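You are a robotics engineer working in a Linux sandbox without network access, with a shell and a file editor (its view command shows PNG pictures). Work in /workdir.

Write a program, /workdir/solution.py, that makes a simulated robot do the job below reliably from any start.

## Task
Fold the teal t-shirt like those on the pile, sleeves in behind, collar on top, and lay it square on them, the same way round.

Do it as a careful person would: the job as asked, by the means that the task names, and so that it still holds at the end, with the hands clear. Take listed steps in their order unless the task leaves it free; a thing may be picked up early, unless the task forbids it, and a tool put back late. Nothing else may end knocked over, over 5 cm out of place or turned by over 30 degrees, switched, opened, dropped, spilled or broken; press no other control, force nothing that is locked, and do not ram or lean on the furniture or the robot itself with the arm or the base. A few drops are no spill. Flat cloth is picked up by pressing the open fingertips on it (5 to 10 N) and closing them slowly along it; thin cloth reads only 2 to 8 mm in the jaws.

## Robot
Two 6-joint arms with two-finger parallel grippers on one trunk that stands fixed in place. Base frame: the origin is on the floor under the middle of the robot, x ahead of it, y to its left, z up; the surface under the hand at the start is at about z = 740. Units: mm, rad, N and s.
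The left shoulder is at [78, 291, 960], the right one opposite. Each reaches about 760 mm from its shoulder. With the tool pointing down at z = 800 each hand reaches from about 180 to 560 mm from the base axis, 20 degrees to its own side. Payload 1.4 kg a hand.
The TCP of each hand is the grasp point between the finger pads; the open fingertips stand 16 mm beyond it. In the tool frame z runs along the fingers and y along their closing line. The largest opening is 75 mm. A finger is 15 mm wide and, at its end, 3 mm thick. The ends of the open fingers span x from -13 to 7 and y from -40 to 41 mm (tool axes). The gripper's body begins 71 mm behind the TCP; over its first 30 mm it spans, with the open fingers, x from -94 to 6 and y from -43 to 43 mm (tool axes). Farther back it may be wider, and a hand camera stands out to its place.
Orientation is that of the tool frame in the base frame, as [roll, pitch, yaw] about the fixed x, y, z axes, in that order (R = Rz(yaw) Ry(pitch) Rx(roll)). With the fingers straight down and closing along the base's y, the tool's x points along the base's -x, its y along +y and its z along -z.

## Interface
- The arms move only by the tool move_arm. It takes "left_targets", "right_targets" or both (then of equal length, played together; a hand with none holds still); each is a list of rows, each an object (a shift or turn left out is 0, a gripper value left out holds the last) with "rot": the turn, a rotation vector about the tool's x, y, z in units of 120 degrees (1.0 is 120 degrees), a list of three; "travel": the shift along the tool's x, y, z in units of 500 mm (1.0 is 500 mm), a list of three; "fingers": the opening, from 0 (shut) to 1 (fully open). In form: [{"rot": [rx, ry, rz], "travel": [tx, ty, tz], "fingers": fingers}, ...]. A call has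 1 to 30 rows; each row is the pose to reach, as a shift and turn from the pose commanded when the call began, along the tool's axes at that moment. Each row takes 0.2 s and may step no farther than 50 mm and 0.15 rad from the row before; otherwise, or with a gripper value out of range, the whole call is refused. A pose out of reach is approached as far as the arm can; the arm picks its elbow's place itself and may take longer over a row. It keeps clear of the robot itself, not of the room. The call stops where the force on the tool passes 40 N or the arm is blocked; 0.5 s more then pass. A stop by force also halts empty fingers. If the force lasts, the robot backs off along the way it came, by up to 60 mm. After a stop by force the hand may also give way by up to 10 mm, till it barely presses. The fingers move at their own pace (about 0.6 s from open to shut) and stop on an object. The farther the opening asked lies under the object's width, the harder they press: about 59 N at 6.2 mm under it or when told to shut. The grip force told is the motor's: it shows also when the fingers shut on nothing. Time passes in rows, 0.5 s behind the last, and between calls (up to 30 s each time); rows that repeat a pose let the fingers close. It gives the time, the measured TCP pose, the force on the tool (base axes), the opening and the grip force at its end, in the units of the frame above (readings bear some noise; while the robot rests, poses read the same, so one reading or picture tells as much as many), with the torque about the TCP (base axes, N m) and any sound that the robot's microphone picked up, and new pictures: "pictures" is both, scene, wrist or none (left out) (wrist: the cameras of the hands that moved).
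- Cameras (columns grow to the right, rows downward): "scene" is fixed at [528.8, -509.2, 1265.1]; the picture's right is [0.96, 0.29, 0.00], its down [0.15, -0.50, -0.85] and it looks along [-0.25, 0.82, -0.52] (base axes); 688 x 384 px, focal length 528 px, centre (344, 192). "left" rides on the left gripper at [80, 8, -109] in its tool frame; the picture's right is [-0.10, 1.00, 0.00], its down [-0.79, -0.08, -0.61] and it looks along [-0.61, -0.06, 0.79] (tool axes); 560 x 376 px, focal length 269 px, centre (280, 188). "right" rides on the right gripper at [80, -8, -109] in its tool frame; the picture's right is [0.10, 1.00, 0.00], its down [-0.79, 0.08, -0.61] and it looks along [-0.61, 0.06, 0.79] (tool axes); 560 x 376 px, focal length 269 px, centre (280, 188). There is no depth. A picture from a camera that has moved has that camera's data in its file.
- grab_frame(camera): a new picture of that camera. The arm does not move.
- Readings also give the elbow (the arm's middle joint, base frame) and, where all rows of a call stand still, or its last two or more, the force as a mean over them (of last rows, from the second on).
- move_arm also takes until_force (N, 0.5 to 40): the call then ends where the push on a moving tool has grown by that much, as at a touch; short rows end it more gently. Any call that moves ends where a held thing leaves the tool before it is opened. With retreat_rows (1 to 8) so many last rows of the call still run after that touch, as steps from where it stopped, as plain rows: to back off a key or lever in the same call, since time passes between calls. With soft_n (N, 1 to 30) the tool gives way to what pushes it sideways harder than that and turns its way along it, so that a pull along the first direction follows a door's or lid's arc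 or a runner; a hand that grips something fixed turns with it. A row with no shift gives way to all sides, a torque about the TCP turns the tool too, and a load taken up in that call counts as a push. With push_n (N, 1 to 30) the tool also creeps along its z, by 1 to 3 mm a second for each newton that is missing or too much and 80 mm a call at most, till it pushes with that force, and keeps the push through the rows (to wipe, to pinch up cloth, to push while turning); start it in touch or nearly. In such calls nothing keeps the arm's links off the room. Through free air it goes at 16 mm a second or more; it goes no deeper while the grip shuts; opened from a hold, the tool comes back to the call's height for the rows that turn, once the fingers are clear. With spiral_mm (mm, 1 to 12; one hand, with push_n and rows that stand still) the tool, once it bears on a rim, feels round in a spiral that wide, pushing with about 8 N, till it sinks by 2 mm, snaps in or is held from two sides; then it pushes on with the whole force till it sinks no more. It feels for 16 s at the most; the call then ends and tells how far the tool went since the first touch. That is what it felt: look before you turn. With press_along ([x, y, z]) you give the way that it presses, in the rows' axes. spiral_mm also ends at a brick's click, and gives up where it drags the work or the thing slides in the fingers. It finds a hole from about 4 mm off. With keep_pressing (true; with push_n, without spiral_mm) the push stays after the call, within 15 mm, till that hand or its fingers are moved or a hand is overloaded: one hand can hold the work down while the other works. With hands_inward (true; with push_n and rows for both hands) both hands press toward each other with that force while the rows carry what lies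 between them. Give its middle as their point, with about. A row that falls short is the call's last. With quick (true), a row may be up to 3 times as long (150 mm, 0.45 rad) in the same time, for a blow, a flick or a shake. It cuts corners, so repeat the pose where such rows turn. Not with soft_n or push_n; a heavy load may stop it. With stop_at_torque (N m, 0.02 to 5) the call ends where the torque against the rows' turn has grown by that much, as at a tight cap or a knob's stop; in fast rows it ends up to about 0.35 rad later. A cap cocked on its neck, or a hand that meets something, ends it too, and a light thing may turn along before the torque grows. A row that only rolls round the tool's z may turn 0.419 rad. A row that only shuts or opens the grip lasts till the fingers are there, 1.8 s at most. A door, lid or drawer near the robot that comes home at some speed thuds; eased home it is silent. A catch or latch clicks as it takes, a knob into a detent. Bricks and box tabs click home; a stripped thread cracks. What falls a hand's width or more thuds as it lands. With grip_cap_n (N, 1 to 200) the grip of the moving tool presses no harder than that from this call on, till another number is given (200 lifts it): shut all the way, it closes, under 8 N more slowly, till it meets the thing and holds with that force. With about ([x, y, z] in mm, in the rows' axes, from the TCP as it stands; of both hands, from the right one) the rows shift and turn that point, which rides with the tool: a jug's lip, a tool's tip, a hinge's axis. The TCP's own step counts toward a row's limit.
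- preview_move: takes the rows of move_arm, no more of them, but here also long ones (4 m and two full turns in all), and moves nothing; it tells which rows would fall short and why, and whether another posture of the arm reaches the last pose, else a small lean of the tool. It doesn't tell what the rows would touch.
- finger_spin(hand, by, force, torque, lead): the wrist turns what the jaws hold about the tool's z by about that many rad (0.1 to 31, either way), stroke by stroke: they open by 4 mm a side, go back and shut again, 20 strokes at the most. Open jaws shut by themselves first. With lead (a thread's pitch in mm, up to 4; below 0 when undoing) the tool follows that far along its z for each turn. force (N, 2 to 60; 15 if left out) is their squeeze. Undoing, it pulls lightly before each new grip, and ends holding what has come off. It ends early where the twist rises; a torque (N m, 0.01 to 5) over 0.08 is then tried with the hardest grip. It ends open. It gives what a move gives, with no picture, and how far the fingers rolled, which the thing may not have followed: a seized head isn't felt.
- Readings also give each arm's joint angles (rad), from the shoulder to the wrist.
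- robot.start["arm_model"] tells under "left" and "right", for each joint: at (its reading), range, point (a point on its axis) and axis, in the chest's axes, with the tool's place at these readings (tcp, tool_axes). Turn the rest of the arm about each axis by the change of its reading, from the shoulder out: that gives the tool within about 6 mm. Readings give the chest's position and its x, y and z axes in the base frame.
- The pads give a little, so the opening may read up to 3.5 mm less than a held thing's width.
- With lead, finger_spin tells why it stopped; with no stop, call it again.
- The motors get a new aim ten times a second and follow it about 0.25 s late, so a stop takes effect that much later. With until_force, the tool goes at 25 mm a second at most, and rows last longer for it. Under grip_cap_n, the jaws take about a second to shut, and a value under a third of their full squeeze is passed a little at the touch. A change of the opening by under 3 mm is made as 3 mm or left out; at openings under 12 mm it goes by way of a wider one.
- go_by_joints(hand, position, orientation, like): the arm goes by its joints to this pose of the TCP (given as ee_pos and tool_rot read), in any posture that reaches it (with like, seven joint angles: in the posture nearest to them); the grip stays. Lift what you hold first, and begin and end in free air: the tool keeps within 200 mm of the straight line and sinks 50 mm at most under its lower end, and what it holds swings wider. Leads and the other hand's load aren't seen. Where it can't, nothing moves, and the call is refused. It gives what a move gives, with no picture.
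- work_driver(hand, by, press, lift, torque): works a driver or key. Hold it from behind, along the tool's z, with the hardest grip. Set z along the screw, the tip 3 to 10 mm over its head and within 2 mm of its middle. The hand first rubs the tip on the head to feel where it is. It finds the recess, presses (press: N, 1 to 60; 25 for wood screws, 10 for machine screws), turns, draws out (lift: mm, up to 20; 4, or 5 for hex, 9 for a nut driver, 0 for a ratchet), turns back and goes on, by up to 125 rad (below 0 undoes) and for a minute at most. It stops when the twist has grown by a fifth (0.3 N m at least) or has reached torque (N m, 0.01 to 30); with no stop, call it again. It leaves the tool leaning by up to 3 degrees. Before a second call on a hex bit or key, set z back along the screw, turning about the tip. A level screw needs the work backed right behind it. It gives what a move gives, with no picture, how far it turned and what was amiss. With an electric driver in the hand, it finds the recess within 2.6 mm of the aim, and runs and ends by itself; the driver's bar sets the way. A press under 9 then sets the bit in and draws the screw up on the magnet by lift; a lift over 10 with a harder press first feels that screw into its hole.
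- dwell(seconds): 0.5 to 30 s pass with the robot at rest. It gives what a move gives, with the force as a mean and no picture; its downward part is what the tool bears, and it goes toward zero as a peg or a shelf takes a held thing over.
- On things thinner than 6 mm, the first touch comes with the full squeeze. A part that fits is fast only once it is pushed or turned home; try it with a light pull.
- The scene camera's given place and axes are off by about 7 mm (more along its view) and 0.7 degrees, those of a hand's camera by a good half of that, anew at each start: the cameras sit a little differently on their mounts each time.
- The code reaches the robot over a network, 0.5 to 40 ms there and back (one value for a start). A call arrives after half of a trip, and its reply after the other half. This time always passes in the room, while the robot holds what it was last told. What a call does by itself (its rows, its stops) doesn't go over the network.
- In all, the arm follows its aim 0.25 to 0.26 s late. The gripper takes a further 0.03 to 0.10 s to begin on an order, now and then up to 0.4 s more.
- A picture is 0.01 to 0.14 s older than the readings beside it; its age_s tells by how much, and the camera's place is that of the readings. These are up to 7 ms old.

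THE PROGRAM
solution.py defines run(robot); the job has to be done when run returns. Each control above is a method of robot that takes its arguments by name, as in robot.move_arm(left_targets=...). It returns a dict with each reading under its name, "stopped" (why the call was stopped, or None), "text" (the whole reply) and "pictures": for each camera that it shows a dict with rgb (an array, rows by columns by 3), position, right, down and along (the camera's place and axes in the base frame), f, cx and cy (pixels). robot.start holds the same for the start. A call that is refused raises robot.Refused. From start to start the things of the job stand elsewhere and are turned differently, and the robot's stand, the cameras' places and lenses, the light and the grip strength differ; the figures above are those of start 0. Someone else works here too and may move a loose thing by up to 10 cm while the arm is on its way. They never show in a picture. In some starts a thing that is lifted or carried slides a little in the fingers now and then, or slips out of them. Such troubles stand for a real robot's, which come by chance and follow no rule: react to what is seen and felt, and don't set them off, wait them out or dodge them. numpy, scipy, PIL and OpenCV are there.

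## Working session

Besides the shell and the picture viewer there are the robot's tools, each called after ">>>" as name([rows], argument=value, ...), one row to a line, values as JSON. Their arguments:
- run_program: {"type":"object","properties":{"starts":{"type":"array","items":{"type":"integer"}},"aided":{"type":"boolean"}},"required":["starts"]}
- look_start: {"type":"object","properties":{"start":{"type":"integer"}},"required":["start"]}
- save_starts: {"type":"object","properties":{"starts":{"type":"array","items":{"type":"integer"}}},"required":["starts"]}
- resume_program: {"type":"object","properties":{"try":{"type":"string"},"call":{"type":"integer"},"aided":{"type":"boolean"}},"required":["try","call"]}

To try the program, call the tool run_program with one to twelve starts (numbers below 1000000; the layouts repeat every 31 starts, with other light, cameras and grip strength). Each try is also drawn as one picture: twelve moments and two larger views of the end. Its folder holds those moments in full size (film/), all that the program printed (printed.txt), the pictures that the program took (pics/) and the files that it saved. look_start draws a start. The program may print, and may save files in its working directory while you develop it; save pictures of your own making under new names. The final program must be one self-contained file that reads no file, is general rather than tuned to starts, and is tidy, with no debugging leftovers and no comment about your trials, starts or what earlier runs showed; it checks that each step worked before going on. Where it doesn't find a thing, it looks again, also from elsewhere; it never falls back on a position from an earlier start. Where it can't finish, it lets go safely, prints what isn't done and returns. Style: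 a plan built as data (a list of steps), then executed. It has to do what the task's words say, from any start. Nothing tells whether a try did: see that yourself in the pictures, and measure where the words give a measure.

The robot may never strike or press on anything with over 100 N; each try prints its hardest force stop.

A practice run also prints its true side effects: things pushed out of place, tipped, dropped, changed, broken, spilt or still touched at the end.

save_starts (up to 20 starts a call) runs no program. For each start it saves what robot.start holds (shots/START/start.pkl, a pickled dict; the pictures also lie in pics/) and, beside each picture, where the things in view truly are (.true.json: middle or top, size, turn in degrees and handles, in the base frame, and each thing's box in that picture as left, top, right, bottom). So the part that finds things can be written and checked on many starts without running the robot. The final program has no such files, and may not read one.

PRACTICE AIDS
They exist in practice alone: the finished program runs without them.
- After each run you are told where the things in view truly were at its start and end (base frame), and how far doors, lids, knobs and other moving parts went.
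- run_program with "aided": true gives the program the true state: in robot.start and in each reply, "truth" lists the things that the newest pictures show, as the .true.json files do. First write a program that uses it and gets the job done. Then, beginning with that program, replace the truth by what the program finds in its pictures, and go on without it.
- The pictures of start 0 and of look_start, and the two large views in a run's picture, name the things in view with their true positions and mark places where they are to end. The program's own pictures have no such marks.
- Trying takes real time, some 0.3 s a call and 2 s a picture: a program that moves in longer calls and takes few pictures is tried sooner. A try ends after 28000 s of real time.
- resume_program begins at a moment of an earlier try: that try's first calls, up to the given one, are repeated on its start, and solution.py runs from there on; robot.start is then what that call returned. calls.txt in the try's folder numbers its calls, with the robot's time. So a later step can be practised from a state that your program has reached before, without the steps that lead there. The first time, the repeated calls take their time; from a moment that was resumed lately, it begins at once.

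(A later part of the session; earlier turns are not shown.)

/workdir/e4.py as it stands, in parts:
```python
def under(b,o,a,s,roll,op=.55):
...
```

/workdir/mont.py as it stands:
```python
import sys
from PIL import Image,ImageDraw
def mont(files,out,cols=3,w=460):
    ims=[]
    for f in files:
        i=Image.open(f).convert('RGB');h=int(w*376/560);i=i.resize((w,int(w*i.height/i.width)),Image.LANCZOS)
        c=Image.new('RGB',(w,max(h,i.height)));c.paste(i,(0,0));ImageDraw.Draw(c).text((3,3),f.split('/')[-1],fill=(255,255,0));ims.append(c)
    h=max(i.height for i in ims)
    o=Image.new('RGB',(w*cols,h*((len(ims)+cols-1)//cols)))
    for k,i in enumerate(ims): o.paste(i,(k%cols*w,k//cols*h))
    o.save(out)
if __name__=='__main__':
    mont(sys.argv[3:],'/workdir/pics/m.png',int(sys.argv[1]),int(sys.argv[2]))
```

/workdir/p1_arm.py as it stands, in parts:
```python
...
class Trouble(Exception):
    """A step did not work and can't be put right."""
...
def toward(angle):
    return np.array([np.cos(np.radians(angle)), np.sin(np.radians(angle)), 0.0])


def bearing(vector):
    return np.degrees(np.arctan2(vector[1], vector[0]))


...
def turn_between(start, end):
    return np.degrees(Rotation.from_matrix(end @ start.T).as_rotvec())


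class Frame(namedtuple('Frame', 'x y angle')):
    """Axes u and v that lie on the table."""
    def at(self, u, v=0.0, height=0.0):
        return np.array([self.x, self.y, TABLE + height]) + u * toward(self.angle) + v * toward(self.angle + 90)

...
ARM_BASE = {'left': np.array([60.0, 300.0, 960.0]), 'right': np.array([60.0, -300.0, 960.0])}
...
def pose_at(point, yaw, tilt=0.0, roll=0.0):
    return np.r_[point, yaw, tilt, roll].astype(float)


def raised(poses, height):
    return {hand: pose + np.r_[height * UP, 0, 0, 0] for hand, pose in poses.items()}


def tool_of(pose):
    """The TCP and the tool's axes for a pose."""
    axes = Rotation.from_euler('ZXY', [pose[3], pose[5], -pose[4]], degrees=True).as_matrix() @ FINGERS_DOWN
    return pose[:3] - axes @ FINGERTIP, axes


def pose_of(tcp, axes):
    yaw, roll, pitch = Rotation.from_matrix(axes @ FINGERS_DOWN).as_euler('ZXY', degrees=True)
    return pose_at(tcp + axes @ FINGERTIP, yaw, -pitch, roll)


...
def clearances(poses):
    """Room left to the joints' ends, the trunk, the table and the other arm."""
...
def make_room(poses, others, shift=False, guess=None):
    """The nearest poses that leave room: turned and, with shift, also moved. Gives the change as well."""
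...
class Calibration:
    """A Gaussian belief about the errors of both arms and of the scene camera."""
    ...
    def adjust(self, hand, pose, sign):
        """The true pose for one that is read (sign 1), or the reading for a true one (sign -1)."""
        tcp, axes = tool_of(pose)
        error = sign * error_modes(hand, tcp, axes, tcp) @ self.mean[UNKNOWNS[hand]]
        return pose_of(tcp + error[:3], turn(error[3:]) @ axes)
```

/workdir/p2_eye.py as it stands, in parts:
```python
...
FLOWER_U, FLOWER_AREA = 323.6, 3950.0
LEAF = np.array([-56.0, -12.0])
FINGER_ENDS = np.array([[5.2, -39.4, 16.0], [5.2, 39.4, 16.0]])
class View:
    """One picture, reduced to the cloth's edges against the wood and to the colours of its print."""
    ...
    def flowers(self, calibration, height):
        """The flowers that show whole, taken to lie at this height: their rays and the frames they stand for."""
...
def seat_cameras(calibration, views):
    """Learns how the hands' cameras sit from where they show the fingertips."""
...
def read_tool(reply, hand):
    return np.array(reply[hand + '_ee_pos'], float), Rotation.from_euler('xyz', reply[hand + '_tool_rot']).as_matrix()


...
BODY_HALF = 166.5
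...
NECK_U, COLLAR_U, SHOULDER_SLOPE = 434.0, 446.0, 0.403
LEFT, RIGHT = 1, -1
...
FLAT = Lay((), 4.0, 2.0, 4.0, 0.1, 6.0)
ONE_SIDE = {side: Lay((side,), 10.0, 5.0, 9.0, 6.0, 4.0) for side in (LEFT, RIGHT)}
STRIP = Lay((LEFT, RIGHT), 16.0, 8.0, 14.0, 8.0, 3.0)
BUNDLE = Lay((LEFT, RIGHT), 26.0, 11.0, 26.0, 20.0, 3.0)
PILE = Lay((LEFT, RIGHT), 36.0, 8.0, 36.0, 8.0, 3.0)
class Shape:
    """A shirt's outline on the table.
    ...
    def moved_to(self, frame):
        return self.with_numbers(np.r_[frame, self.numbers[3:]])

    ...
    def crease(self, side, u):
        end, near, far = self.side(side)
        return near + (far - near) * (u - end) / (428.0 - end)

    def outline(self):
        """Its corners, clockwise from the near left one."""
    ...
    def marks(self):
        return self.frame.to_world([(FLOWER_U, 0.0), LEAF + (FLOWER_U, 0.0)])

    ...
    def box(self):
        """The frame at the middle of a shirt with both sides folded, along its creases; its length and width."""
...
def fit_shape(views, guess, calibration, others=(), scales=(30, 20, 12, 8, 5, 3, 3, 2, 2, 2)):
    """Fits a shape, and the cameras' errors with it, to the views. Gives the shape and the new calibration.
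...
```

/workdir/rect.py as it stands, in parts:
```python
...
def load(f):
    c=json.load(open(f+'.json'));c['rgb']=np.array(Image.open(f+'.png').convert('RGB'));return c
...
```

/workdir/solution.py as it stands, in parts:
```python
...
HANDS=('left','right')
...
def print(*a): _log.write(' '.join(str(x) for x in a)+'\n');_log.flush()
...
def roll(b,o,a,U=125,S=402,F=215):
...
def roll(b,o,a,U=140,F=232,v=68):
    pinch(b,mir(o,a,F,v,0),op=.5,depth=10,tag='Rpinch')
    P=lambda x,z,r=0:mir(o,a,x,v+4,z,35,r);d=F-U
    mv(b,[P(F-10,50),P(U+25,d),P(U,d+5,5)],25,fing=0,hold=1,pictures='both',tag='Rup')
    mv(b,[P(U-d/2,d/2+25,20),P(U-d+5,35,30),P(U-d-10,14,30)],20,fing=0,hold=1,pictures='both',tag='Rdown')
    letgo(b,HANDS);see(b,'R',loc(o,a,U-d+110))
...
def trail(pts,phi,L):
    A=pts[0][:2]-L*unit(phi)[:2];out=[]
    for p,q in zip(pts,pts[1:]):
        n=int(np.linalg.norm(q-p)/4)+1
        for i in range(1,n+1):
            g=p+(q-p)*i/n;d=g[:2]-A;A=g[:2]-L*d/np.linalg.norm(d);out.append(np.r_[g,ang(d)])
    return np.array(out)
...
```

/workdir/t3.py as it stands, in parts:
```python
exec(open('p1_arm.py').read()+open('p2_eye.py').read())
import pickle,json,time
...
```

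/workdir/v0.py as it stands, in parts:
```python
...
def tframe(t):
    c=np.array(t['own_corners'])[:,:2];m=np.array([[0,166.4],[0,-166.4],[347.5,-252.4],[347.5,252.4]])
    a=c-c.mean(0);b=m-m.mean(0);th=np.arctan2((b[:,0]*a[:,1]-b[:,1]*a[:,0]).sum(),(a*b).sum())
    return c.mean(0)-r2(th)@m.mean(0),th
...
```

```bash
cd /workdir && sed -i 's/LEAF = np.array(\[-56.0, -12.0\])/LEAF = np.array([-54.6, -11.0])/' p2_eye.py && cat > p3_move.py <<'E'


# ---------------------------------------------------------------- moving

ROW_SHIFT, ROW_TURN, ROWS_PER_CALL = 49.0, 8.45, 30


class Arms:
    """Moves the hands through true poses, allowing for the arms' errors and for how they trail."""

    def __init__(self, robot):
        self.robot, self.reply = robot, robot.start
        self.calibration = Calibration()
        self.command = {hand: self.reading(hand) for hand in HANDS}
        self.lag = {hand: np.zeros(6) for hand in HANDS}

    def reading(self, hand):
        return pose_of(*read_tool(self.reply, hand))

    def pose(self, hand):
        return self.calibration.adjust(hand, self.reading(hand), 1)

    def gap(self, hand):
        return self.reply[hand + '_finger_gap']

    def views(self):
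        return [View(name, self.reply) for name in self.reply.get('pictures') or {}]

    def trim(self, hands):
        """Takes the hands' present lag behind their command into the moves that follow."""
        for hand in hands:
            self.lag[hand] = self.reading(hand) - self.command[hand]

    def others(self, hands):
        return {hand: pose for hand, pose in self.command.items() if hand not in hands}

    def move(self, *keys, step=25.0, shift=False, hold=0, **options):
        """Goes through the keys, each a pose for the same hands. Tells whether it got to the last."""
        hands = list(keys[0])
        others, change = self.others(hands), None
        path, last = [{hand: self.command[hand] for hand in hands}], self.command
        for key in keys:
            key = {hand: self.calibration.adjust(hand, key[hand], -1) - self.lag[hand] for hand in hands}
            key = make_room(key, others, shift)[0]
            ways = np.array([key[hand] - last[hand] for hand in hands])
            count = int(max(np.linalg.norm(ways[:, :3], axis=1).max() / step, np.linalg.norm(ways[:, 3:], axis=1).max() / 7.5)) + 1
            for share in np.arange(1, count + 1) / count:
                poses = {hand: last[hand] + share * way for hand, way in zip(hands, ways)}
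                poses, change = make_room(poses, others, shift, change)
                path += split_step(path[-1], poses)
            last = key
        return self.play(path[1:] + path[-1:] * hold, **options)

    def grip(self, hands, opening, **options):
        return self.play([{hand: self.command[hand] for hand in hands}], fingers=opening, **options)

    def play(self, path, fingers=None, pictures=None, **options):
        for first in range(0, len(path), ROWS_PER_CALL):
            part = path[first:first + ROWS_PER_CALL]
            call = {hand + '_targets': [row(self.command[hand], poses[hand], fingers) for poses in part] for hand in part[0]}
            if pictures and first + ROWS_PER_CALL >= len(path):
                call['pictures'] = pictures
            self.reply = self.robot.move_arm(**call, **options)
            if self.reply['stopped'] or 'out of reach' in self.reply['text']:
                self.command.update({hand: self.reading(hand) for hand in part[0]})
                return False
            self.command.update(part[-1])
        return True

    def travel(self, *keys, **options):
        """A move through free air, which may give way to the robot itself."""
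        for hand in keys[0]:
            self.lag[hand] = np.zeros(6)
        return self.move(*keys, step=45.0, shift=True, **options)

    def let_go(self, hands, opening=0.3, back=30.0, rise=90.0):
        """Opens the fingers a little and draws them out of the cloth along their length."""
        self.grip(hands, opening)
        drawn = {}
        for hand in hands:
            pose = self.calibration.adjust(hand, self.command[hand] + self.lag[hand], 1)
            drawn[hand] = pose - np.r_[back * tool_of(pose)[1][:, 2], 0, 0, 0]
        self.move(drawn, step=20.0)
        self.move(raised(drawn, rise), step=40.0, shift=True)


def row(start, pose, fingers):
    (origin, axes), (tcp, turned) = tool_of(start), tool_of(pose)
    target = {'travel': ((tcp - origin) @ axes / 500).tolist(), 'rot': (turn_between(axes, turned) @ axes / 120).tolist()}
    return target if fingers is None else {**target, 'fingers': float(fingers)}


def split_step(start, end):
    """The poses from start to end in steps that one row may take."""
    size = 0.0
    for hand in end:
        (origin, axes), (tcp, turned) = tool_of(start[hand]), tool_of(end[hand])
        size = max(size, np.linalg.norm(tcp - origin) / ROW_SHIFT, np.linalg.norm(turn_between(axes, turned)) / ROW_TURN)
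    count = 1 if size < 1 else int(1.2 * size) + 1
    return [{hand: start[hand] + (end[hand] - start[hand]) * (index + 1) / count for hand in end} for index in range(count)]


def viewpoint(spot, yaw, distance=300.0, height=380.0):
    """The pose from which a hand's camera has a spot in the part of its picture that the fingers leave free."""
    pose = pose_at(np.zeros(3), yaw, np.degrees(np.arctan2(distance, height)) - 19)
    camera = np.r_[spot[:2], TABLE + height] - distance * toward(yaw)
    pose[:3] = camera - tool_of(pose)[1] @ (CAMERA - FINGERTIP)
    return pose
E
cat > p4_job.py <<'E'


# ---------------------------------------------------------------- the job

WORK_SPOT, PILE_SIDE = np.array([450.0, 0.0]), np.array([410.0, -420.0])
HEM_X = 228.0
PINCH_HEM_U, PINCH_SHOULDER_U, PINCH_V = 30.0, 392.0, 92.0
HOVER = 22.0
GOOD_MATCH = 0.6
TRIES = 4


class Job:
    """What is known of the shirt and the pile, and the ways to look at them and to take hold."""

    def __init__(self, robot):
        self.arms = Arms(robot)
        self.shirt, self.pile = Shape(FLAT, Frame(250.0, 0.0, 10.0)), None
        self.flat_views, self.earlier_calibration = [], self.arms.calibration
        self.first_side = None

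    def look(self, spot, yaw=60.0, distance=300.0, height=380.0):
        """Views of a spot from both hands, one at each side of it."""
        poses = {'left': viewpoint(spot, -yaw, distance, height), 'right': viewpoint(spot, yaw, distance, height)}
        return self.views_from(poses)

    def views_from(self, poses):
        if not self.arms.travel(poses, fingers=1, hold=1, pictures='both'):
            self.arms.grip(poses, 1, pictures='both')
        return self.arms.views()

    def locate(self, views, guess, others):
        """The best fit of a shape, begun where it is expected and at each flower that isn't another shape's."""
        calibration, frames = self.arms.calibration, [guess.frame]
        taken = [shape.marks()[0] for shape in others]
        for view in views:
            for _, frame in view.flowers(calibration, guess.lay.print_height):
                flower = frame.at(FLOWER_U)[:2]
                if all(np.linalg.norm(flower - other) > 60 for other in taken):
                    frames.append(frame)
                    taken.append(flower)
        fits = [fit_shape(views, guess.moved_to(frame), calibration, others)[0] for frame in frames]
        return max(fits, key=lambda shape: shape.match)

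    def find_shirt(self, views):
        """Updates the shirt from these views and tells whether they show it. A flat shirt also calibrates the arms."""
        others = [self.pile] if self.pile else []
        found = self.locate(views, self.shirt, others)
        if found.match < GOOD_MATCH:
            return False
        if found.lay == FLAT:
            if np.linalg.norm(found.outline() - self.shirt.outline(), axis=1).max() > 25:
                self.shirt_moved()
            self.flat_views += views
            found, self.arms.calibration = fit_shape(self.flat_views, found, self.earlier_calibration, others)
        self.shirt = found
        return True

    def shirt_moved(self):
        self.flat_views, self.earlier_calibration = [], self.arms.calibration

    def inspect(self, u):
        """Looks for the shirt round this place on it, and from elsewhere if it doesn't show as expected."""
        views, spot = [], self.shirt.frame.at(u)
        for spot, yaw, height in ((spot, 60, 380), (spot, 25, 400), (WORK_SPOT, 45, 430)):
            views += self.look(spot, yaw, height=height)
            if self.find_shirt(views):
                return
        raise Trouble("the shirt doesn't lie as it should")

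    def undisturbed(self, views):
        """Whether close views still show the shirt where it was."""
        others = [self.pile] if self.pile else []
        found = fit_shape(views, self.shirt, self.arms.calibration, others, scales=(2,))[0]
        return found.match > GOOD_MATCH

    def pinch(self, places, opening, depth, least):
        """Pinches the cloth at the poses that places() gives for the shirt. Tries again until the jaws hold enough."""
        arms = self.arms

        def targets():
            poses = raised(places(self.shirt), -depth)
            return raised(make_room(poses, arms.others(poses))[0], depth)

        for attempt in range(TRIES):
            poses = targets()
            arms.travel(raised(poses, 110), fingers=opening)
            arms.move(raised(poses, 2 * HOVER), step=40.0, hold=1, pictures='wrist')
            if not self.undisturbed(arms.views()):
                self.shirt_moved()
                arms.travel(raised(poses, 130))
                self.inspect(self.middle_u())
                continue
            if self.shirt.lay == FLAT:
                self.find_shirt(arms.views())
                poses = targets()
            arms.trim(poses)
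            arms.move(raised(poses, HOVER), step=14.0, hold=1)
            arms.trim(poses)
            pressed = arms.move(raised(poses, -depth - 2 * attempt), step=14.0, hold=1)
            if pressed and arms.grip(poses, 0) and all(arms.gap(hand) > least for hand in poses):
                return poses
            arms.let_go(poses, opening)
            self.shirt_moved()
            self.inspect(self.middle_u())
        raise Trouble("the fingers get no hold on the cloth")

    def middle_u(self):
        return (self.shirt.side(LEFT)[0] + COLLAR_U) / 2

    def carry(self, *keys, **options):
        """Moves with cloth in the jaws and checks that it stays there."""
        arrived = self.arms.move(*keys, fingers=0, **options)
        if not arrived or any(self.arms.gap(hand) < 0.6 for hand in keys[0]):
            raise Trouble('the cloth left the fingers, or the arm was stopped')


def find_shirt(job):
    views = job.arms.views()
    for yaw, distance, height in ((30, 300, 400), (70, 280, 360)):
        views += job.look(WORK_SPOT, yaw, distance, height)
    seat_cameras(job.arms.calibration, views)
    if not job.find_shirt(views):
        job.inspect(220)
    job.find_shirt(job.look(job.shirt.frame.at(280), 50, 200, 300))


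def find_pile(job):
    """Looks for the pile with the right hand, then takes it in from two sides."""
    def view(spot, aside, distance=220.0, height=380.0):
        yaw = bearing(spot[:2] - ARM_BASE['right'][:2]) + aside
        return job.views_from({'right': viewpoint(spot, yaw, distance, height)})

    guess = job.pile or Shape(PILE, Frame(*(PILE_SIDE - [330.0, 0.0]), 0.0), 217.0, 92.0)
    middle = guess.marks()[0]
    for spot in (middle, middle + [0, -130], middle + [100, 60], middle + [-100, 0]):
        guess = job.locate(view(spot, 10, 270, 420), guess, [job.shirt])
        if guess.match < GOOD_MATCH:
            continue
        views = view(guess.marks()[0], -35) + view(guess.marks()[0], 55)
        guess = job.locate(views, guess, [job.shirt])
        if guess.match > GOOD_MATCH:
            job.pile = guess
            return
    raise Trouble("the pile can't be seen")


def draw_near(job):
    """Pulls the shirt by its hem until both hands reach the fold lines."""
    def way(shirt):
        nearest = max(HEM_X, 190 + BODY_HALF * abs(np.sin(np.radians(shirt.frame.angle))))
        return shirt.frame.x - nearest

    def hem(shirt, pull=0.0, height=0.0, spread=0.0):
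        frame = shirt.frame
        back = pull * toward(0.6 * frame.angle)
        return {hand: pose_at(frame.at(28, side * (110 + spread), height) - back, frame.angle)
                for hand, side in zip(HANDS, (LEFT, RIGHT))}

    if way(job.shirt) < 25:
        return
    job.pinch(hem, 0.45, 18, 1.0)
    shirt, pull = job.shirt, max(way(job.shirt), 0)
    job.carry(hem(shirt, 5, 20, 8), hem(shirt, pull, 20, 8), hem(shirt, pull + 5, 6, 8), step=20.0, hold=1)
    job.arms.let_go(HANDS)
    job.shirt = shirt.moved_to(shirt.frame._replace(x=shirt.frame.x - pull))
    job.shirt_moved()
    job.inspect(220)
    if way(job.shirt) > 45:
        raise Trouble("the shirt didn't follow the hands")


def fold_line(frame, side, lines, inward=0.0, height=0.0, roll=0.0, stretch=3.0, tilt=20.0):
    """Both hands on a side's fold line: the hand of that side at the shoulder, the other at the hem."""
    far, near = HANDS[::side]
    return {far: pose_at(frame.at(PINCH_SHOULDER_U + stretch, side * (lines[1] - inward), height), frame.angle, tilt, -side * roll),
            near: pose_at(frame.at(PINCH_HEM_U - stretch, side * (lines[0] - inward), height), frame.angle, -8, -side * roll / 2)}


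def fold_side(job, side, lines, landing):
    """Lifts a fold line until the flap hangs, and lays it down outward over the flap in the frame landing() gives."""
    held = job.pinch(lambda shirt: fold_line(shirt.frame, side, lines, stretch=0), 0.55, 18, 1.9)
    start, tilt = job.shirt.frame, held[HANDS[::side][0]][4]
    end = landing(start)
    job.carry(*(fold_line(start, side, lines, *key, tilt=tilt) for key in ((15, 70), (70, 150), (150, 190))), step=30.0, hold=2)
    job.carry(*(fold_line(start, side, lines, *key, tilt=tilt) for key in ((150, 160, 12), (60, 75, 25), (10, 40, 25))),
              *(fold_line(end, side, lines, *key, tilt=tilt) for key in ((0, 30, 25), (-15, 8, 25))), step=22.0, hold=1)
    job.arms.let_go(HANDS)
    job.shirt = job.shirt.moved_to(end)
    job.shirt.lay = ONE_SIDE[side] if job.shirt.lay == FLAT else STRIP
    job.inspect(220)


def fold_first_side(job):
    """Folds one side behind and, in laying it down, sets the shirt straight ahead of the robot."""
    def sideways(frame):
        return np.array([frame.at(u)[1] for u in (PINCH_HEM_U, PINCH_SHOULDER_U)])

    def reach(side):
        far = HANDS[::side][0]
        return np.linalg.norm((job.shirt.frame.at(PINCH_SHOULDER_U, side * PINCH_V) - ARM_BASE[far])[:2])

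    side = LEFT if sideways(job.shirt.frame).sum() < 0 else RIGHT
    if reach(side) > 650 and reach(-side) < reach(side):
        side = -side
    job.first_side = side
    fold_side(job, side, (PINCH_V, PINCH_V), lambda start: Frame(HEM_X, side * max(0, *(side * sideways(start))), 0.0))


def fold_second_side(job):
    fold_side(job, -job.first_side, (PINCH_V, PINCH_V), lambda start: start)


# The way of the pinched middle line in the last fold: ahead, height, roll.
HALF_FOLD_UP = ((8, 50, 0), (30, 95, 0), (75, 138, 0), (135, 160, 0))
HALF_FOLD_OVER = ((-25, 165, 10), (-65, 142, 15))
HALF_FOLD_DOWN = ((-105, 90, 20), (-128, 40, 30), (-140, 14, 30))
HALF_FOLD_U = 210.0


def fold_in_half(job):
    """Lifts the strip's middle, carries it ahead, then draws it back over the lower half, which turns under."""
    def middle(shirt, ahead=0.0, height=0.0, roll=0.0, inset=18.0):
        return {hand: pose_at(shirt.frame.at(HALF_FOLD_U + ahead, side * (shirt.crease(side, HALF_FOLD_U) - inset), height),
                              shirt.frame.angle - 90 * side, 35, side * roll)
                for hand, side in zip(HANDS, (LEFT, RIGHT))}

    job.pinch(middle, 0.55, 15, 3.2)
    strip = job.shirt
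    for keys, step, hold in ((HALF_FOLD_UP, 30.0, 1), (HALF_FOLD_OVER, 35.0, 0), (HALF_FOLD_DOWN, 25.0, 1)):
        job.carry(*(middle(strip, *key, inset=14) for key in keys), step=step, hold=hold)
    job.arms.let_go(HANDS)
    job.shirt = Shape(BUNDLE, Frame(*strip.frame.at(-175)[:2], strip.frame.angle), HALF_FOLD_U, 92.0)
    job.inspect(job.middle_u())


PLAN = [
    ('find the shirt', find_shirt),
    ('find the pile', find_pile),
    ('draw the shirt within reach', draw_near),
    ('fold the first side and sleeve behind', fold_first_side),
    ('fold the second side and sleeve behind', fold_second_side),
    ('fold the lower half behind', fold_in_half),
]


def execute(job, plan):
    for index, (name, step) in enumerate(plan):
        try:
            step(job)
        except (Trouble, job.arms.robot.Refused) as trouble:
            job.arms.let_go(HANDS)
            print(f"Stopped, as {trouble}. Not done: {'; '.join(name for name, _ in plan[index:])}.")
            return


def run(robot):
    execute(Job(robot), PLAN)
E
cat > dbg.py <<'E'


# ================= debugging wrapper (not part of the final program)
import pickle,time,base64,zlib,traceback,copy
np.set_printoptions(linewidth=200,suppress=True,precision=1)
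_log=open('log.txt','w');_N=[0];_step=[''];_cnt=[0];_T={};_t0=time.time()
def log(*a): _log.write(' '.join(str(x) for x in a)+'\n');_log.flush()
def _f(x): return ','.join('%.0f'%v for v in x)
class Spy:
    def __init__(s,r): s.r=r;s.start=r.start;s.Refused=r.Refused;s.note(r.start)
    def note(s,l):
        for t in l.get('truth') or []:
            _T['shirt' if 'own_corners' in t else ('top' if t['centre'][2]>765 else 'low') if t['name'].startswith('folded') else t['name']]=t
        for c,p in (l.get('pictures') or {}).items(): cv2.imwrite('%s%d_%s.jpg'%(_step[0],_cnt[0],c),p['rgb'][...,::-1])
        if l.get('pictures'): _cnt[0]+=1
    def __getattr__(s,n):
        def call(**k):
            l=getattr(s.r,n)(**k);_N[0]+=1;s.note(l)
            x=[t for t in l['text'].split('\n') if not t.startswith(('clock','left_','right_','chest','left joints','right joints','stops so far'))]
            if x: log('  NOTE',_N[0],x)
            return l
        return call
_play=Arms.play
def play(s,path,fingers=None,pictures=None,**o):
    extra=fingers==0 and not pictures and PICS
    if extra: pictures='both'
    worst=min(clearances({**s.others(p),**p}).min() for p in path)
    r=_play(s,path,fingers,pictures,**o)
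    log('   c%d t%.0f'%(_N[0],s.reply['clock']),'[%s%d]'%(_step[0],_cnt[0]-1) if pictures else '','TIGHT%.0f'%worst if worst<5 else '',*['| %s %s lag %s F%s g%.1f'%(h[0],_f(s.pose(h)),_f(s.reading(h)-s.command[h]),_f(s.reply[h+'_wrist_force']),s.gap(h)) for h in path[0]])
    return r
Arms.play=play
_loc=Job.locate
def locate(s,views,guess,others):
    f=_loc(s,views,guess,others);log('  locate',len(views),f.numbers,'m%.2f'%f.match,*(['box',np.r_[f.box()[0],f.box()[1:]]] if len(f.lay.folded)==2 else []))
    pickle.dump((views,guess,s.arms.calibration,others,f),open('fit_%s%d.pkl'%(_step[0],_cnt[0]-1),'wb'))
    return f
Job.locate=locate
_und=Job.undisturbed
def und(s,v):
    r=_und(s,v);log('  undisturbed',r,'%.2f'%fit_shape(v,s.shirt,s.arms.calibration,[s.pile] if s.pile else [],scales=(2,))[0].match);return r
Job.undisturbed=und
class _P:
    @staticmethod
    def pack(o):
        if isinstance(o,(Frame,Lay)): return (type(o).__name__,[_P.pack(x) for x in o])
        if isinstance(o,(Job,Arms,Shape,Calibration,View)): return (type(o).__name__,{k:_P.pack(v) for k,v in o.__dict__.items() if k not in('robot','reply')})
        if isinstance(o,(list,tuple)): return (type(o).__name__,[_P.pack(x) for x in o])
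        return ('raw',o)
    @staticmethod
    def unpack(x):
        k,v=x
        if k=='raw': return v
        if k in('list','tuple'): return {'list':list,'tuple':tuple}[k](_P.unpack(y) for y in v)
        if k in('Frame','Lay'): return globals()[k](*[_P.unpack(y) for y in v])
        o=globals()[k].__new__(globals()[k]);o.__dict__.update({a:_P.unpack(b) for a,b in v.items()});return o
class pickle:
    import pickle as p
    dump=staticmethod(lambda o,f:pickle.p.dump(_P.pack(o),f));loads=staticmethod(lambda b:_P.unpack(pickle.p.loads(b)))
def _wrap(i,name,fn):
    def step(job):
        _step[0]='ABCDEFGHIJK'[i];_cnt[0]=0;log('STEP',_step[0],name)
        try: fn(job)
        except Exception as e: log('  FAILED',traceback.format_exc() if not isinstance(e,Trouble) else e);raise
        finally:
            t=_T.get('shirt')
            if t: log('  truth own',np.array(t['own_corners'],int).tolist(),'ext',np.array(t['corners'],int)[:,:2].tolist(),'neck',_f(t['neck']),'top',t['top_z'],'| piles',*[_f(_T[k]['centre'][:2]+[_T[k]['yaw']+90]) for k in('top','low') if k in _T])
        j=copy.copy(job);j.flat_views=[];j.earlier_calibration=job.arms.calibration
        pickle.dump((job.arms.reply['clock'],list(job.arms.reply['right_ee_pos']),i+1,_N[0],j),open('state%s.pkl'%_step[0],'wb'));log('  END',_step[0],'call',_N[0],'real %.0f'%(time.time()-_t0))
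    return name,step
def run(robot):
    _step[0]='S';spy=Spy(robot);job=Job(spy);first=0
    for b in STATES:
        clock,pos,i,n,j=pickle.loads(zlib.decompress(base64.b64decode(b)))
        if abs(clock-robot.start['clock'])<.5 and np.allclose(pos,robot.start['right_ee_pos'],atol=1):
            j.arms.robot=spy;j.arms.reply=robot.start;job.__dict__.update(j.__dict__);first=i;_N[0]=n
    assert first or robot.start['clock']<1
    execute(job,[_wrap(i,*s) for i,s in enumerate(PLAN)][first:LAST])
E
cat > mk.py <<'E'
#!/usr/bin/env python3
# mk.py final | [nopics] [last=N] [x=extra.py] [RUNGLOB:STEP ...]
import sys,glob,zlib,base64
src=''.join(open(f).read() for f in sorted(glob.glob('/workdir/p[0-9]_*.py')));a=sys.argv[1:]
if 'final' not in a:
    st=[base64.b64encode(zlib.compress(open(f,'rb').read())).decode() for x in a if ':' in x for f in glob.glob('/workdir/runs/%s/state%s.pkl'%tuple(x.split(':')))]
    last=[x[5:] for x in a if x.startswith('last=')]
    src+=''.join(open(x[2:]).read() for x in a if x.startswith('x='))
    src+='\nSTATES=%r\nPICS=%r\nLAST=%s\n'%(st,'nopics' not in a,last[0] if last else None)+open('/workdir/dbg.py').read();print(len(st),'states')
compile(src,'s','exec');open('/workdir/solution.py','w').write(src)
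E
chmod +x mk.py; ./mk.py; cat > dry.py <<'E'
# dry run of the first steps against saved pictures is not possible; this only checks the motion layer
import sys,pickle as pk,os
os.makedirs('/tmp/d',exist_ok=True);os.chdir('/tmp/d')
exec(open('/workdir/solution.py').read())
class Fake:
    class Refused(Exception): pass
    def __init__(s,n): s.start=pk.load(open(f'/workdir/shots/{n}/start.pkl','rb'));s.c=dict(s.start)
    def move_arm(s,**k):
        s.c=dict(s.c);s.c['pictures']={}
        for h in HANDS:
            if h+'_targets' in k:
                rows=k[h+'_targets'];T=np.array([[0,0,0]]+[r['travel'] for r in rows])*500;W=Rotation.from_rotvec(np.array([[0,0,0]]+[r['rot'] for r in rows])*np.radians(120))
                assert np.linalg.norm(np.diff(T,axis=0),axis=1).max()<50 and (W[:-1].inv()*W[1:]).magnitude().max()<.15
                R=Rotation.from_euler('xyz',s.c[h+'_tool_rot']);s.c[h+'_ee_pos']=s.c[h+'_ee_pos']+R.apply(T[-1]);s.c[h+'_tool_rot']=(R*W[-1]).as_euler('xyz');n=len(rows)
                if 'fingers' in rows[-1]: s.c[h+'_finger_gap']=max(4,75*rows[-1]['fingers'])
        s.c['clock']+=.2*n+.5
        return s.c
import json
from importlib import import_module
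sys.path.insert(0,'/workdir');tframe=import_module('v0').tframe
for n in map(int,sys.argv[1:]):
    log('START',n);f=Fake(n);job=Job(Spy(f));t=[t for t in json.load(open(f'/workdir/shots/{n}/pics/000_left.true.json'))['things'] if 'own_corners' in t][0];o,a=tframe(t);job.shirt=Shape(FLAT,Frame(*o,np.degrees(a)))
    Job.find_shirt=lambda s,v:True;Job.undisturbed=lambda s,v:True;seat_cameras=lambda *a:0
    execute(job,[_wrap(i,*s) for i,s in enumerate(PLAN) if i in(0,2,3,4,5)])
E
time python3 dry.py $(seq 0 30); grep -E "START|TIGHT|FAILED" /tmp/d/log.txt | cut -c1-170 | grep -B1 -E "TIGHT|FAILED" | head -70
```

```text
0 states
START 4
   c172 t8  TIGHT-4 | l 612,12,849,6,40,-2 lag -0,-0,0,-0,-0,-0 F-0,1,0 g41.2 | r 258,-41,850,8,-8,-0 lag -0,0,0,-0,0,0 F0,0,-0 g41.2
--
START 7
   c303 t8  TIGHT-2 | l 622,-5,850,2,43,-3 lag -0,-0,0,-0,0,-0 F0,0,-1 g41.2 | r 263,-38,849,4,-8,-0 lag 0,0,0,-0,-0,0 F-0,-0,-0 g41.2
START 8
   c340 t8  TIGHT1 | r 600,19,851,11,37,3 lag -0,0,0,0,0,0 F0,-0,0 g41.2 | l 247,-23,849,11,-13,-3 lag -0,0,-0,-0,0,0 F-0,-0,-0 g41.2
START 9
   c377 t8  TIGHT-11 | l 607,-21,849,-2,41,-2 lag 0,-0,0,-0,0,0 F-0,0,0 g41.2 | r 249,-23,850,-0,-11,0 lag 0,0,-0,-0,0,-0 F-1,-0,-0 g41.2
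START 10
   c414 t8  TIGHT-4 | r 619,-11,851,7,38,3 lag -0,0,0,0,0,-0 F-0,0,0 g41.2 | l 264,-30,849,8,-9,-4 lag 0,0,-0,0,0,0 F-0,0,0 g41.2
--
START 14
   c582 t8  TIGHT-22 | r 616,4,849,-0,41,2 lag 0,0,0,0,0,0 F0,1,1 g41.2 | l 259,20,849,-2,-8,-0 lag 0,0,0,-0,0,-0 F-0,-0,-2 g41.2
--
START 20
   c833 t5 [A-1] TIGHT-20 | l 465,66,940,-50,12,3 lag -0,-0,0,-0,0,0 F-0,0,1 g75.0 | r 465,-77,940,50,12,-3 lag -0,0,0,0,0,0 F0,0,1 g75.0
START 21
   c870 t5 [A-1] TIGHT-22 | l 404,70,940,-50,13,2 lag -0,-0,0,-0,0,0 F0,-1,-0 g75.0 | r 404,-73,940,50,13,-2 lag -0,0,0,0,0,0 F-0,0,0 g75.0
--
START 29
   c1207 t8  TIGHT1 | r 619,-8,849,-3,41,2 lag 0,0,0,0,0,0 F-0,-0,0 g41.2 | l 263,22,850,-4,-8,0 lag 0,0,0,-0,0,-0 F1,-1,-0 g41.2
real	2m3.965s
user	2m3.404s
sys	0m0.800s
```

```bash
cd /workdir && python3 - <<'P'
s=open('p4_job.py').read()
s=s.replace("job.look(job.shirt.frame.at(280), 50, 200, 300)","job.look(job.shirt.frame.at(280), 65, 260, 310)")
s=s.replace("            arms.travel(raised(poses, 110), fingers=opening)\n","            arms.travel(apart(raised(poses, 130), 110), raised(poses, 100), fingers=opening)\n")
s=s.replace("arms.travel(raised(poses, 130))","arms.travel(raised(poses, 110), apart(raised(poses, 130), 110))")
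open('p4_job.py','w').write(s)
s=open('p1_arm.py').read()
s=s.replace('''def tool_of(pose):''','''def apart(poses, distance):
    """The poses shifted each to its hand's own side."""
    return {hand: pose + [0, np.sign(ARM_BASE[hand][1]) * distance, 0, 0, 0, 0] for hand, pose in poses.items()}


def tool_of(pose):''',1)
open('p1_arm.py','w').write(s)
P
./mk.py; time python3 dry.py 4 7 9 14 20 21 16 11; grep -E "START|TIGHT|FAILED" /tmp/d/log.txt | cut -c1-170 | grep -B1 -E "TIGHT|FAILED" | head -70
```

```text
0 states
real	0m30.783s
user	0m30.765s
sys	0m0.244s
```

>>> run_program(starts=[0,4,8,9,12,14,16,23], aided=true)

```text
start 0: the program ran to its end; ended at 76 s after 35 calls; force stops 0; side effects: none; picture: runs/046_start0/film.png
truly, at the start (base frame, mm): teal t-shirt middle [488.0, 23.0, 742.0], its own corners (two of the hem, then the upper outer ends) [[236.0, 156.0, 742.0], [282.0, -174.0, 742.0], [637.0, -211.0, 743.0], [567.0, 289.0, 743.0]], the middle of its top edge [689.0, 51.0, 742.0], 100% lying open; folded teal t-shirt middle [380.0, -452.0, 771.0], turned -90.0 degrees; folded teal t-shirt middle [390.0, -449.0, 750.0], turned -92.0 degrees
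truly, at the end (base frame, mm): teal t-shirt middle [453.0, 13.0, 742.0], its own corners (two of the hem, then the upper outer ends) [[205.0, 136.0, 744.0], [248.0, -167.0, 742.0], [600.0, -219.0, 742.0], [529.0, 278.0, 742.0]], the middle of its top edge [654.0, 41.0, 742.0], 100% lying open
Stopped, as the fingers get no hold on the cloth. Not done: fold the first side and sleeve behind; fold the second side and sleeve behind; fold the lower half behind.

start 4: the program ran to its end; ended at 98 s after 40 calls; force stops 0; side effects: none; picture: runs/046_start4/film.png
truly, at the start (base frame, mm): teal t-shirt middle [471.0, -104.0, 742.0], its own corners (two of the hem, then the upper outer ends) [[219.0, 29.0, 742.0], [264.0, -301.0, 742.0], [619.0, -339.0, 743.0], [550.0, 161.0, 743.0]], the middle of its top edge [672.0, -77.0, 742.0], 100% lying open; folded teal t-shirt middle [429.0, -439.0, 771.0], turned -68.0 degrees; folded teal t-shirt middle [437.0, -431.0, 750.0], turned -70.0 degrees
truly, at the end (base frame, mm): teal t-shirt middle [369.0, 8.0, 751.0], its own corners (two of the hem, then the upper outer ends) [[453.0, 79.0, 745.0], [451.0, -58.0, 744.0], [420.0, 37.0, 749.0], [424.0, -8.0, 745.0]], the middle of its top edge [490.0, 0.0, 742.0], 33% lying open; folded teal t-shirt middle [429.0, -439.0, 771.0], turned -68.0 degrees; folded teal t-shirt middle [437.0, -431.0, 750.0], turned -70.0 degrees

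start 8: the program ran to its end; ended at 110 s after 40 calls; force stops 0; side effects: none; picture: runs/046_start8/film.png
truly, at the start (base frame, mm): teal t-shirt middle [431.0, 91.0, 742.0], its own corners (two of the hem, then the upper outer ends) [[177.0, 220.0, 742.0], [228.0, -109.0, 742.0], [583.0, -141.0, 743.0], [505.0, 358.0, 743.0]], the middle of its top edge [631.0, 122.0, 742.0], 100% lying open; folded teal t-shirt middle [394.0, -436.0, 771.0], turned -62.0 degrees; folded teal t-shirt middle [400.0, -432.0, 750.0], turned -64.0 degrees
truly, at the end (base frame, mm): teal t-shirt middle [377.0, -6.0, 752.0], its own corners (two of the hem, then the upper outer ends) [[448.0, 35.0, 741.0], [456.0, -78.0, 746.0], [438.0, 3.0, 755.0], [428.0, -32.0, 753.0]], the middle of its top edge [491.0, 15.0, 742.0], 32% lying open; folded teal t-shirt middle [394.0, -436.0, 771.0], turned -62.0 degrees; folded teal t-shirt middle [400.0, -432.0, 750.0], turned -64.0 degrees

start 9: the program ran to its end; ended at 96 s after 40 calls; force stops 0; side effects: none; picture: runs/046_start9/film.png
truly, at the start (base frame, mm): teal t-shirt middle [451.0, -116.0, 742.0], its own corners (two of the hem, then the upper outer ends) [[220.0, 52.0, 742.0], [219.0, -281.0, 742.0], [564.0, -369.0, 743.0], [567.0, 136.0, 743.0]], the middle of its top edge [654.0, -117.0, 742.0], 100% lying open; folded teal t-shirt middle [498.0, -509.0, 771.0], turned -56.0 degrees; folded teal t-shirt middle [503.0, -504.0, 750.0], turned -59.0 degrees
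truly, at the end (base frame, mm): teal t-shirt middle [380.0, -2.0, 753.0], its own corners (two of the hem, then the upper outer ends) [[444.0, 42.0, 742.0], [409.0, -50.0, 741.0], [437.0, 36.0, 762.0], [437.0, -16.0, 749.0]], the middle of its top edge [500.0, -3.0, 742.0], 32% lying open

start 12: the program ran to its end; ended at 79 s after 35 calls; force stops 0; side effects: none; picture: runs/046_start12/film.png
truly, at the start (base frame, mm): teal t-shirt middle [486.0, 127.0, 742.0], its own corners (two of the hem, then the upper outer ends) [[251.0, 289.0, 742.0], [258.0, -44.0, 742.0], [606.0, -123.0, 743.0], [596.0, 382.0, 743.0]], the middle of its top edge [689.0, 131.0, 742.0], 100% lying open; folded teal t-shirt middle [447.0, -378.0, 771.0], turned -70.0 degrees; folded teal t-shirt middle [456.0, -369.0, 750.0], turned -73.0 degrees
truly, at the end (base frame, mm): teal t-shirt middle [452.0, 130.0, 742.0], its own corners (two of the hem, then the upper outer ends) [[219.0, 283.0, 751.0], [226.0, -23.0, 744.0], [572.0, -117.0, 742.0], [561.0, 383.0, 742.0]], the middle of its top edge [655.0, 134.0, 742.0], 100% lying open
Stopped, as the fingers get no hold on the cloth. Not done: fold the first side and sleeve behind; fold the second side and sleeve behind; fold the lower half behind.

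start 14: the program ran to its end; ended at 100 s after 40 calls; force stops 0; side effects: none; picture: runs/046_start14/film.png
truly, at the start (base frame, mm): teal t-shirt middle [464.0, 105.0, 742.0], its own corners (two of the hem, then the upper outer ends) [[239.0, 279.0, 742.0], [227.0, -54.0, 742.0], [570.0, -151.0, 743.0], [588.0, 353.0, 743.0]], the middle of its top edge [667.0, 98.0, 742.0], 100% lying open; folded teal t-shirt middle [373.0, -301.0, 771.0], turned -83.0 degrees; folded teal t-shirt middle [385.0, -292.0, 750.0], turned -86.0 degrees
truly, at the end (base frame, mm): teal t-shirt middle [374.0, -5.0, 754.0], its own corners (two of the hem, then the upper outer ends) [[418.0, 32.0, 741.0], [434.0, -55.0, 741.0], [414.0, 22.0, 751.0], [424.0, -18.0, 755.0]], the middle of its top edge [486.0, 8.0, 742.0], 32% lying open; folded teal t-shirt middle [373.0, -301.0, 771.0], turned -83.0 degrees; folded teal t-shirt middle [385.0, -292.0, 750.0], turned -86.0 degrees

start 16: the program ran to its end; ended at 123 s after 50 calls; force stops 0; side effects: none; picture: runs/046_start16/film.png
truly, at the start (base frame, mm): teal t-shirt middle [559.0, -33.0, 742.0], its own corners (two of the hem, then the upper outer ends) [[278.0, 16.0, 742.0], [423.0, -284.0, 742.0], [772.0, -211.0, 743.0], [552.0, 244.0, 743.0]], the middle of its top edge [741.0, 55.0, 742.0], 100% lying open; folded teal t-shirt middle [392.0, -545.0, 771.0], turned -96.0 degrees; folded teal t-shirt middle [402.0, -548.0, 750.0], turned -98.0 degrees
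truly, at the end (base frame, mm): teal t-shirt middle [390.0, 12.0, 753.0], its own corners (two of the hem, then the upper outer ends) [[450.0, 46.0, 741.0], [466.0, -64.0, 744.0], [441.0, 57.0, 765.0], [444.0, -15.0, 751.0]], the middle of its top edge [504.0, 15.0, 742.0], 30% lying open

start 23: the program ran to its end; ended at 141 s after 59 calls; force stops 0; side effects: none; picture: runs/046_start23/film.png
truly, at the start (base frame, mm): teal t-shirt middle [483.0, -1.0, 742.0], its own corners (two of the hem, then the upper outer ends) [[219.0, 106.0, 742.0], [297.0, -217.0, 742.0], [654.0, -220.0, 743.0], [536.0, 271.0, 743.0]], the middle of its top edge [680.0, 46.0, 742.0], 100% lying open; folded teal t-shirt middle [379.0, -361.0, 771.0], turned -113.0 degrees; folded teal t-shirt middle [388.0, -356.0, 750.0], turned -116.0 degrees
truly, at the end (base frame, mm): teal t-shirt middle [379.0, 34.0, 752.0], its own corners (two of the hem, then the upper outer ends) [[450.0, 102.0, 745.0], [450.0, -28.0, 741.0], [443.0, 71.0, 750.0], [432.0, 8.0, 749.0]], the middle of its top edge [501.0, 38.0, 742.0], 32% lying open; folded teal t-shirt middle [379.0, -361.0, 771.0], turned -113.0 degrees; folded teal t-shirt middle [388.0, -356.0, 750.0], turned -116.0 degrees
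```

```bash
cd /workdir && cut -c1-200 runs/046_start0/log.txt; python3 - <<'P'
import glob
from mont import mont
f=[]
for s in (4,8,9,14,16,23):
    for st in 'DEF':
        g=sorted(glob.glob(f'/workdir/runs/046_start{s}/{st}*_right.jpg'),key=lambda x:int(x.split('/')[-1][1:].split('_')[0]));f.append(g[-1])
mont(f,'/workdir/pics/m.png',6,300)
P
```

```text
STEP A find the shirt
   c1 t2 [A0]  | l 290,100,1043,-29,17,-0 lag -1,2,-3,1,-1,0 F0,0,-2 g75.0 | r 291,-99,1043,29,18,0 lag -1,-1,-3,-1,-1,0 F1,-1,-1 g75.0
   c2 t4 [A1]  | l 394,151,1010,-70,19,0 lag -1,-0,2,-0,0,0 F-3,-0,-2 g75.0 | r 395,-150,1009,70,19,-0 lag 0,1,0,0,0,-0 F-6,-2,-4 g75.0
  locate 9 [260.5 -11.3   7.6  -0.   88.   88.   -0.   88.   88. ] m0.99
   c3 t6 [A2]  | l 475,151,964,-65,21,-0 lag -5,0,1,-0,0,-0 F-3,1,-1 g75.0 | r 480,-103,965,65,21,-0 lag -0,-4,2,0,0,-0 F-6,-2,-4 g75.0
  locate 3 [259.5 -10.5   7.7  -0.   88.   88.   -0.   88.   88. ] m0.98
  truth own [[236, 156, 742], [282, -174, 742], [637, -211, 743], [567, 289, 743]] ext [[236, 156], [282, -174], [637, -211], [567, 289]] neck 689,51,742 top 749.0 | piles 380,-452,0 390,-449,-2
  END A call 3 real 9
STEP B find the pile
   c4 t9 [B0]  | r 248,-394,1051,-10,15,-0 lag 1,0,-3,-0,-0,-0 F1,0,-1 g75.0
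  locate 2 [  50.3 -453.6   -0.2  230.2   90.6   91.9  225.6   91.4   96.2] m0.94 box [ 387.3 -456.3   -0.7  218.1  185. ]
   c5 t12 [B1]  | r 318,-355,1012,-61,11,-0 lag -1,-0,-1,-0,-0,-0 F-4,-0,-4 g75.0
   c6 t15 [B2]  | r 274,-510,1013,29,11,-0 lag 1,0,0,-0,-0,-0 F-0,2,-2 g75.0
  locate 4 [  41.9 -455.8    0.1  230.6   88.7   91.3  226.1   86.8   94.4] m0.96 box [ 379.1 -455.2   -0.5  217.6  180.6]
  truth own [[236, 156, 742], [282, -174, 742], [637, -211, 743], [567, 289, 743]] ext [[236, 156], [282, -174], [637, -211], [567, 289]] neck 689,51,742 top 749.0 | piles 380,-452,0 390,-449,-2
  END B call 6 real 19
STEP C draw the shirt within reach
   c7 t18   | l 273,105,842,8,-3,0 lag -1,3,2,-0,-0,0 F-4,3,-0 g34.2 | r 302,-120,842,8,0,0 lag -1,-3,2,0,0,0 F-3,-4,-0 g33.9
   c8 t20 [C0]  | l 276,101,787,8,-3,-0 lag 3,-1,3,-0,1,-0 F-0,1,2 g34.2 | r 305,-118,788,8,1,0 lag 2,-1,5,0,1,0 F-2,-1,2 g33.9
  undisturbed True 0.95
  locate 2 [260.4 -10.4   7.7  -0.   88.   88.   -0.   88.   88. ] m0.95
   c9 t21   | l 271,104,761,8,-3,0 lag 1,1,2,0,0,-0 F-1,1,1 g34.2 | r 304,-115,761,8,0,0 lag 3,0,5,0,0,1 F-0,-1,2 g33.9
   c10 t23   | l 270,102,742,8,-6,0 lag -2,1,22,-0,-1,-0 F-1,4,16 g33.9 | r 303,-115,740,7,-0,-0 lag 3,1,23,0,0,1 F-3,-3,17 g33.9
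   c11 t25 [C1]  | l 270,96,742,8,-7,-1 lag -2,-5,22,-0,-2,-1 F-1,2,15 g3.0 | r 303,-110,740,7,-1,1 lag 3,7,23,0,-0,2 F-0,0,16 g3.0
   c12 t27 [C2]  | l 241,93,746,8,-7,-3 lag 6,-12,2,0,1,-3 F-3,-1,1 g3.0 | r 269,-117,745,7,-3,1 lag 5,10,4,0,2,2 F-3,2,1 g3.0
   c13 t28   | l 237,99,746,8,-7,-1 lag 3,-7,3,0,1,-1 F-1,0,1 g21.9 | r 265,-124,744,7,-4,0 lag 1,3,3,-0,1,1 F-2,-0,3 g21.9
   c14 t29   | l 234,105,770,8,-8,0 lag -4,-1,-3,0,-0,0 F-1,0,-2 g21.9 | r 263,-127,770,7,-6,-1 lag -4,0,-1,-0,-1,-0 F-2,0,-0 g21.9
   c15 t30   | l 234,106,861,8,-8,0 lag -5,-0,-2,-0,-1,0 F-2,2,-2 g21.9 | r 265,-127,857,7,-6,-1 lag -2,0,-4,-0,-1,-0 F-0,0,-3 g21.9
   c16 t33 [C3]  | l 355,175,1031,-60,20,1 lag -1,0,1,0,0,1 F-3,0,-1 g75.0 | r 356,-138,1028,60,19,-0 lag -0,-0,-1,-0,-0,-0 F-2,0,-2 g74.7
  locate 3 [227.2 -19.4   7.6  -0.   88.   88.   -0.   88.   88. ] m0.97
  truth own [[205, 136, 744], [248, -167, 742], [600, -219, 742], [529, 278, 742]] ext [[205, 136], [248, -167], [600, -219], [529, 278]] neck 654,41,742 top 755.0 | piles 380,-452,0 390,-449,-2
  END C call 16 real 101
STEP D fold the first side and sleeve behind
   c17 t36   | r 629,-59,848,11,37,5 lag 1,1,8,0,1,0 F-10,-5,-2 g41.7 | l 270,-104,843,13,-16,-7 lag 2,0,4,0,1,-0 F4,-3,1 g41.1
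   c18 t38 [D0]  | r 633,-57,795,10,37,4 lag 5,1,12,0,1,0 F-3,-1,2 g41.7 | l 271,-107,790,12,-16,-6 lag 2,-1,6,1,-0,-1 F-3,3,1 g41.1
  undisturbed False 0.35
   c19 t40   | r 627,-168,862,9,35,2 lag -1,1,-7,-0,-1,-0 F10,3,1 g41.7 | l 270,-2,866,10,-17,-3 lag 1,-6,-4,0,-0,-0 F4,-3,-0 g41.1
   c20 t42 [D1]  | l 356,167,1025,-60,19,-0 lag -2,1,-4,0,-1,-0 F-1,0,-2 g75.0 | r 359,-146,1026,60,19,0 lag 1,0,-3,-0,0,0 F-1,-1,-0 g74.7
  locate 3 [226.7 -18.6   7.7   0.   88.   88.   -0.   88.   88. ] m0.97
   c21 t46   | r 628,-54,846,11,37,5 lag 0,5,6,0,0,0 F4,1,1 g41.7 | l 270,-102,841,12,-16,-8 lag 2,2,2,-0,1,-0 F-3,5,-1 g41.1
   c22 t48 [D2]  | r 628,-56,793,10,36,4 lag -0,1,10,0,0,0 F-1,0,2 g41.7 | l 271,-106,790,12,-16,-6 lag 3,0,6,1,-0,-0 F-2,2,0 g41.1
  undisturbed False 0.35
   c23 t50   | r 628,-167,861,9,35,2 lag 0,0,-8,-0,-1,-0 F8,3,1 g41.7 | l 269,1,866,10,-17,-3 lag 0,-3,-4,0,-0,-0 F5,-4,0 g41.1
   c24 t53 [D3]  | l 356,167,1024,-60,18,-0 lag -1,-0,-5,0,-1,-0 F0,0,-2 g75.0 | r 359,-143,1025,60,19,0 lag 1,2,-5,-0,-1,0 F2,0,-2 g74.7
  locate 3 [226.9 -18.1   7.6   0.1  88.   88.    0.   88.   88. ] m0.97
   c25 t57   | r 629,-59,848,11,37,5 lag 1,0,8,0,0,-0 F-10,-5,-0 g41.7 | l 270,-102,844,12,-15,-7 lag 2,1,5,-0,1,0 F-5,6,0 g41.1
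   c26 t58 [D4]  | r 631,-58,794,10,37,4 lag 3,-1,10,1,1,0 F-2,-2,1 g41.7 | l 273,-107,792,12,-16,-7 lag 4,-2,8,1,0,-1 F-2,2,2 g41.1
  undisturbed False 0.35
   c27 t60   | r 630,-166,861,9,35,2 lag 3,1,-9,-0,-1,-0 F2,1,-1 g41.7 | l 269,4,868,10,-17,-3 lag 0,-0,-2,0,-0,0 F4,-2,-1 g41.1
   c28 t63 [D5]  | l 358,167,1025,-60,19,-0 lag -0,-1,-4,0,-1,-0 F2,-1,-0 g75.0 | r 357,-144,1025,60,18,1 lag -1,1,-5,-0,-1,1 F-0,-0,-2 g74.7
  locate 3 [226.9 -17.8   7.6   0.1  88.   88.    0.   88.   88. ] m0.97
   c29 t67   | r 630,-60,845,11,38,5 lag 3,-0,5,0,1,0 F-3,-2,2 g41.7 | l 269,-98,843,12,-16,-7 lag 1,4,5,-0,0,0 F-4,6,-0 g41.1
   c30 t68 [D6]  | r 631,-59,791,10,36,4 lag 3,-2,8,0,1,0 F-1,-1,1 g41.7 | l 271,-105,791,11,-16,-7 lag 2,-0,7,0,0,-1 F-1,1,1 g41.1
  undisturbed False 0.35
   c31 t70   | r 627,-168,860,9,35,2 lag -1,-0,-10,-1,-1,-0 F4,2,-0 g41.7 | l 269,3,866,10,-16,-3 lag 0,-2,-4,0,-0,-0 F6,-6,-1 g41.1
   c32 t73 [D7]  | l 358,168,1026,-60,19,-0 lag 0,0,-3,0,-1,-0 F-1,0,-2 g75.0 | r 359,-144,1025,60,19,1 lag 1,0,-4,-0,-0,1 F1,0,0 g74.7
  locate 3 [226.8 -17.5   7.6   0.1  88.   88.    0.   88.   88. ] m0.97
  FAILED the fingers get no hold on the cloth
  truth own [[205, 136, 744], [248, -167, 742], [600, -219, 742], [529, 278, 742]] ext [[205, 136], [248, -167], [600, -219], [529, 278]] neck 654,41,742 top 755.0 | piles 380,-452,0 390,-449,-2
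   c33 t74   | l 357,168,1028,-60,19,-0 lag -1,0,-2,0,-0,-0 F-0,-0,0 g22.5 | r 359,-144,1026,60,19,0 lag 1,0,-3,-0,-0,0 F1,1,-1 g22.2
   c34 t75   | l 353,176,1055,-60,19,0 lag 0,-1,-3,0,-0,0 F-2,0,-4 g22.5 | r 353,-153,1051,60,19,0 lag 0,1,-6,-0,-1,0 F-1,1,-3 g22.2
   c35 t76   | l 350,169,1113,-59,30,2 lag 1,-1,-4,-0,-1,0 F-2,-1,-3 g22.5 | r 350,-150,1117,59,28,-1 lag 1,-1,-4,0,-1,0 F-3,0,-5 g22.2
```

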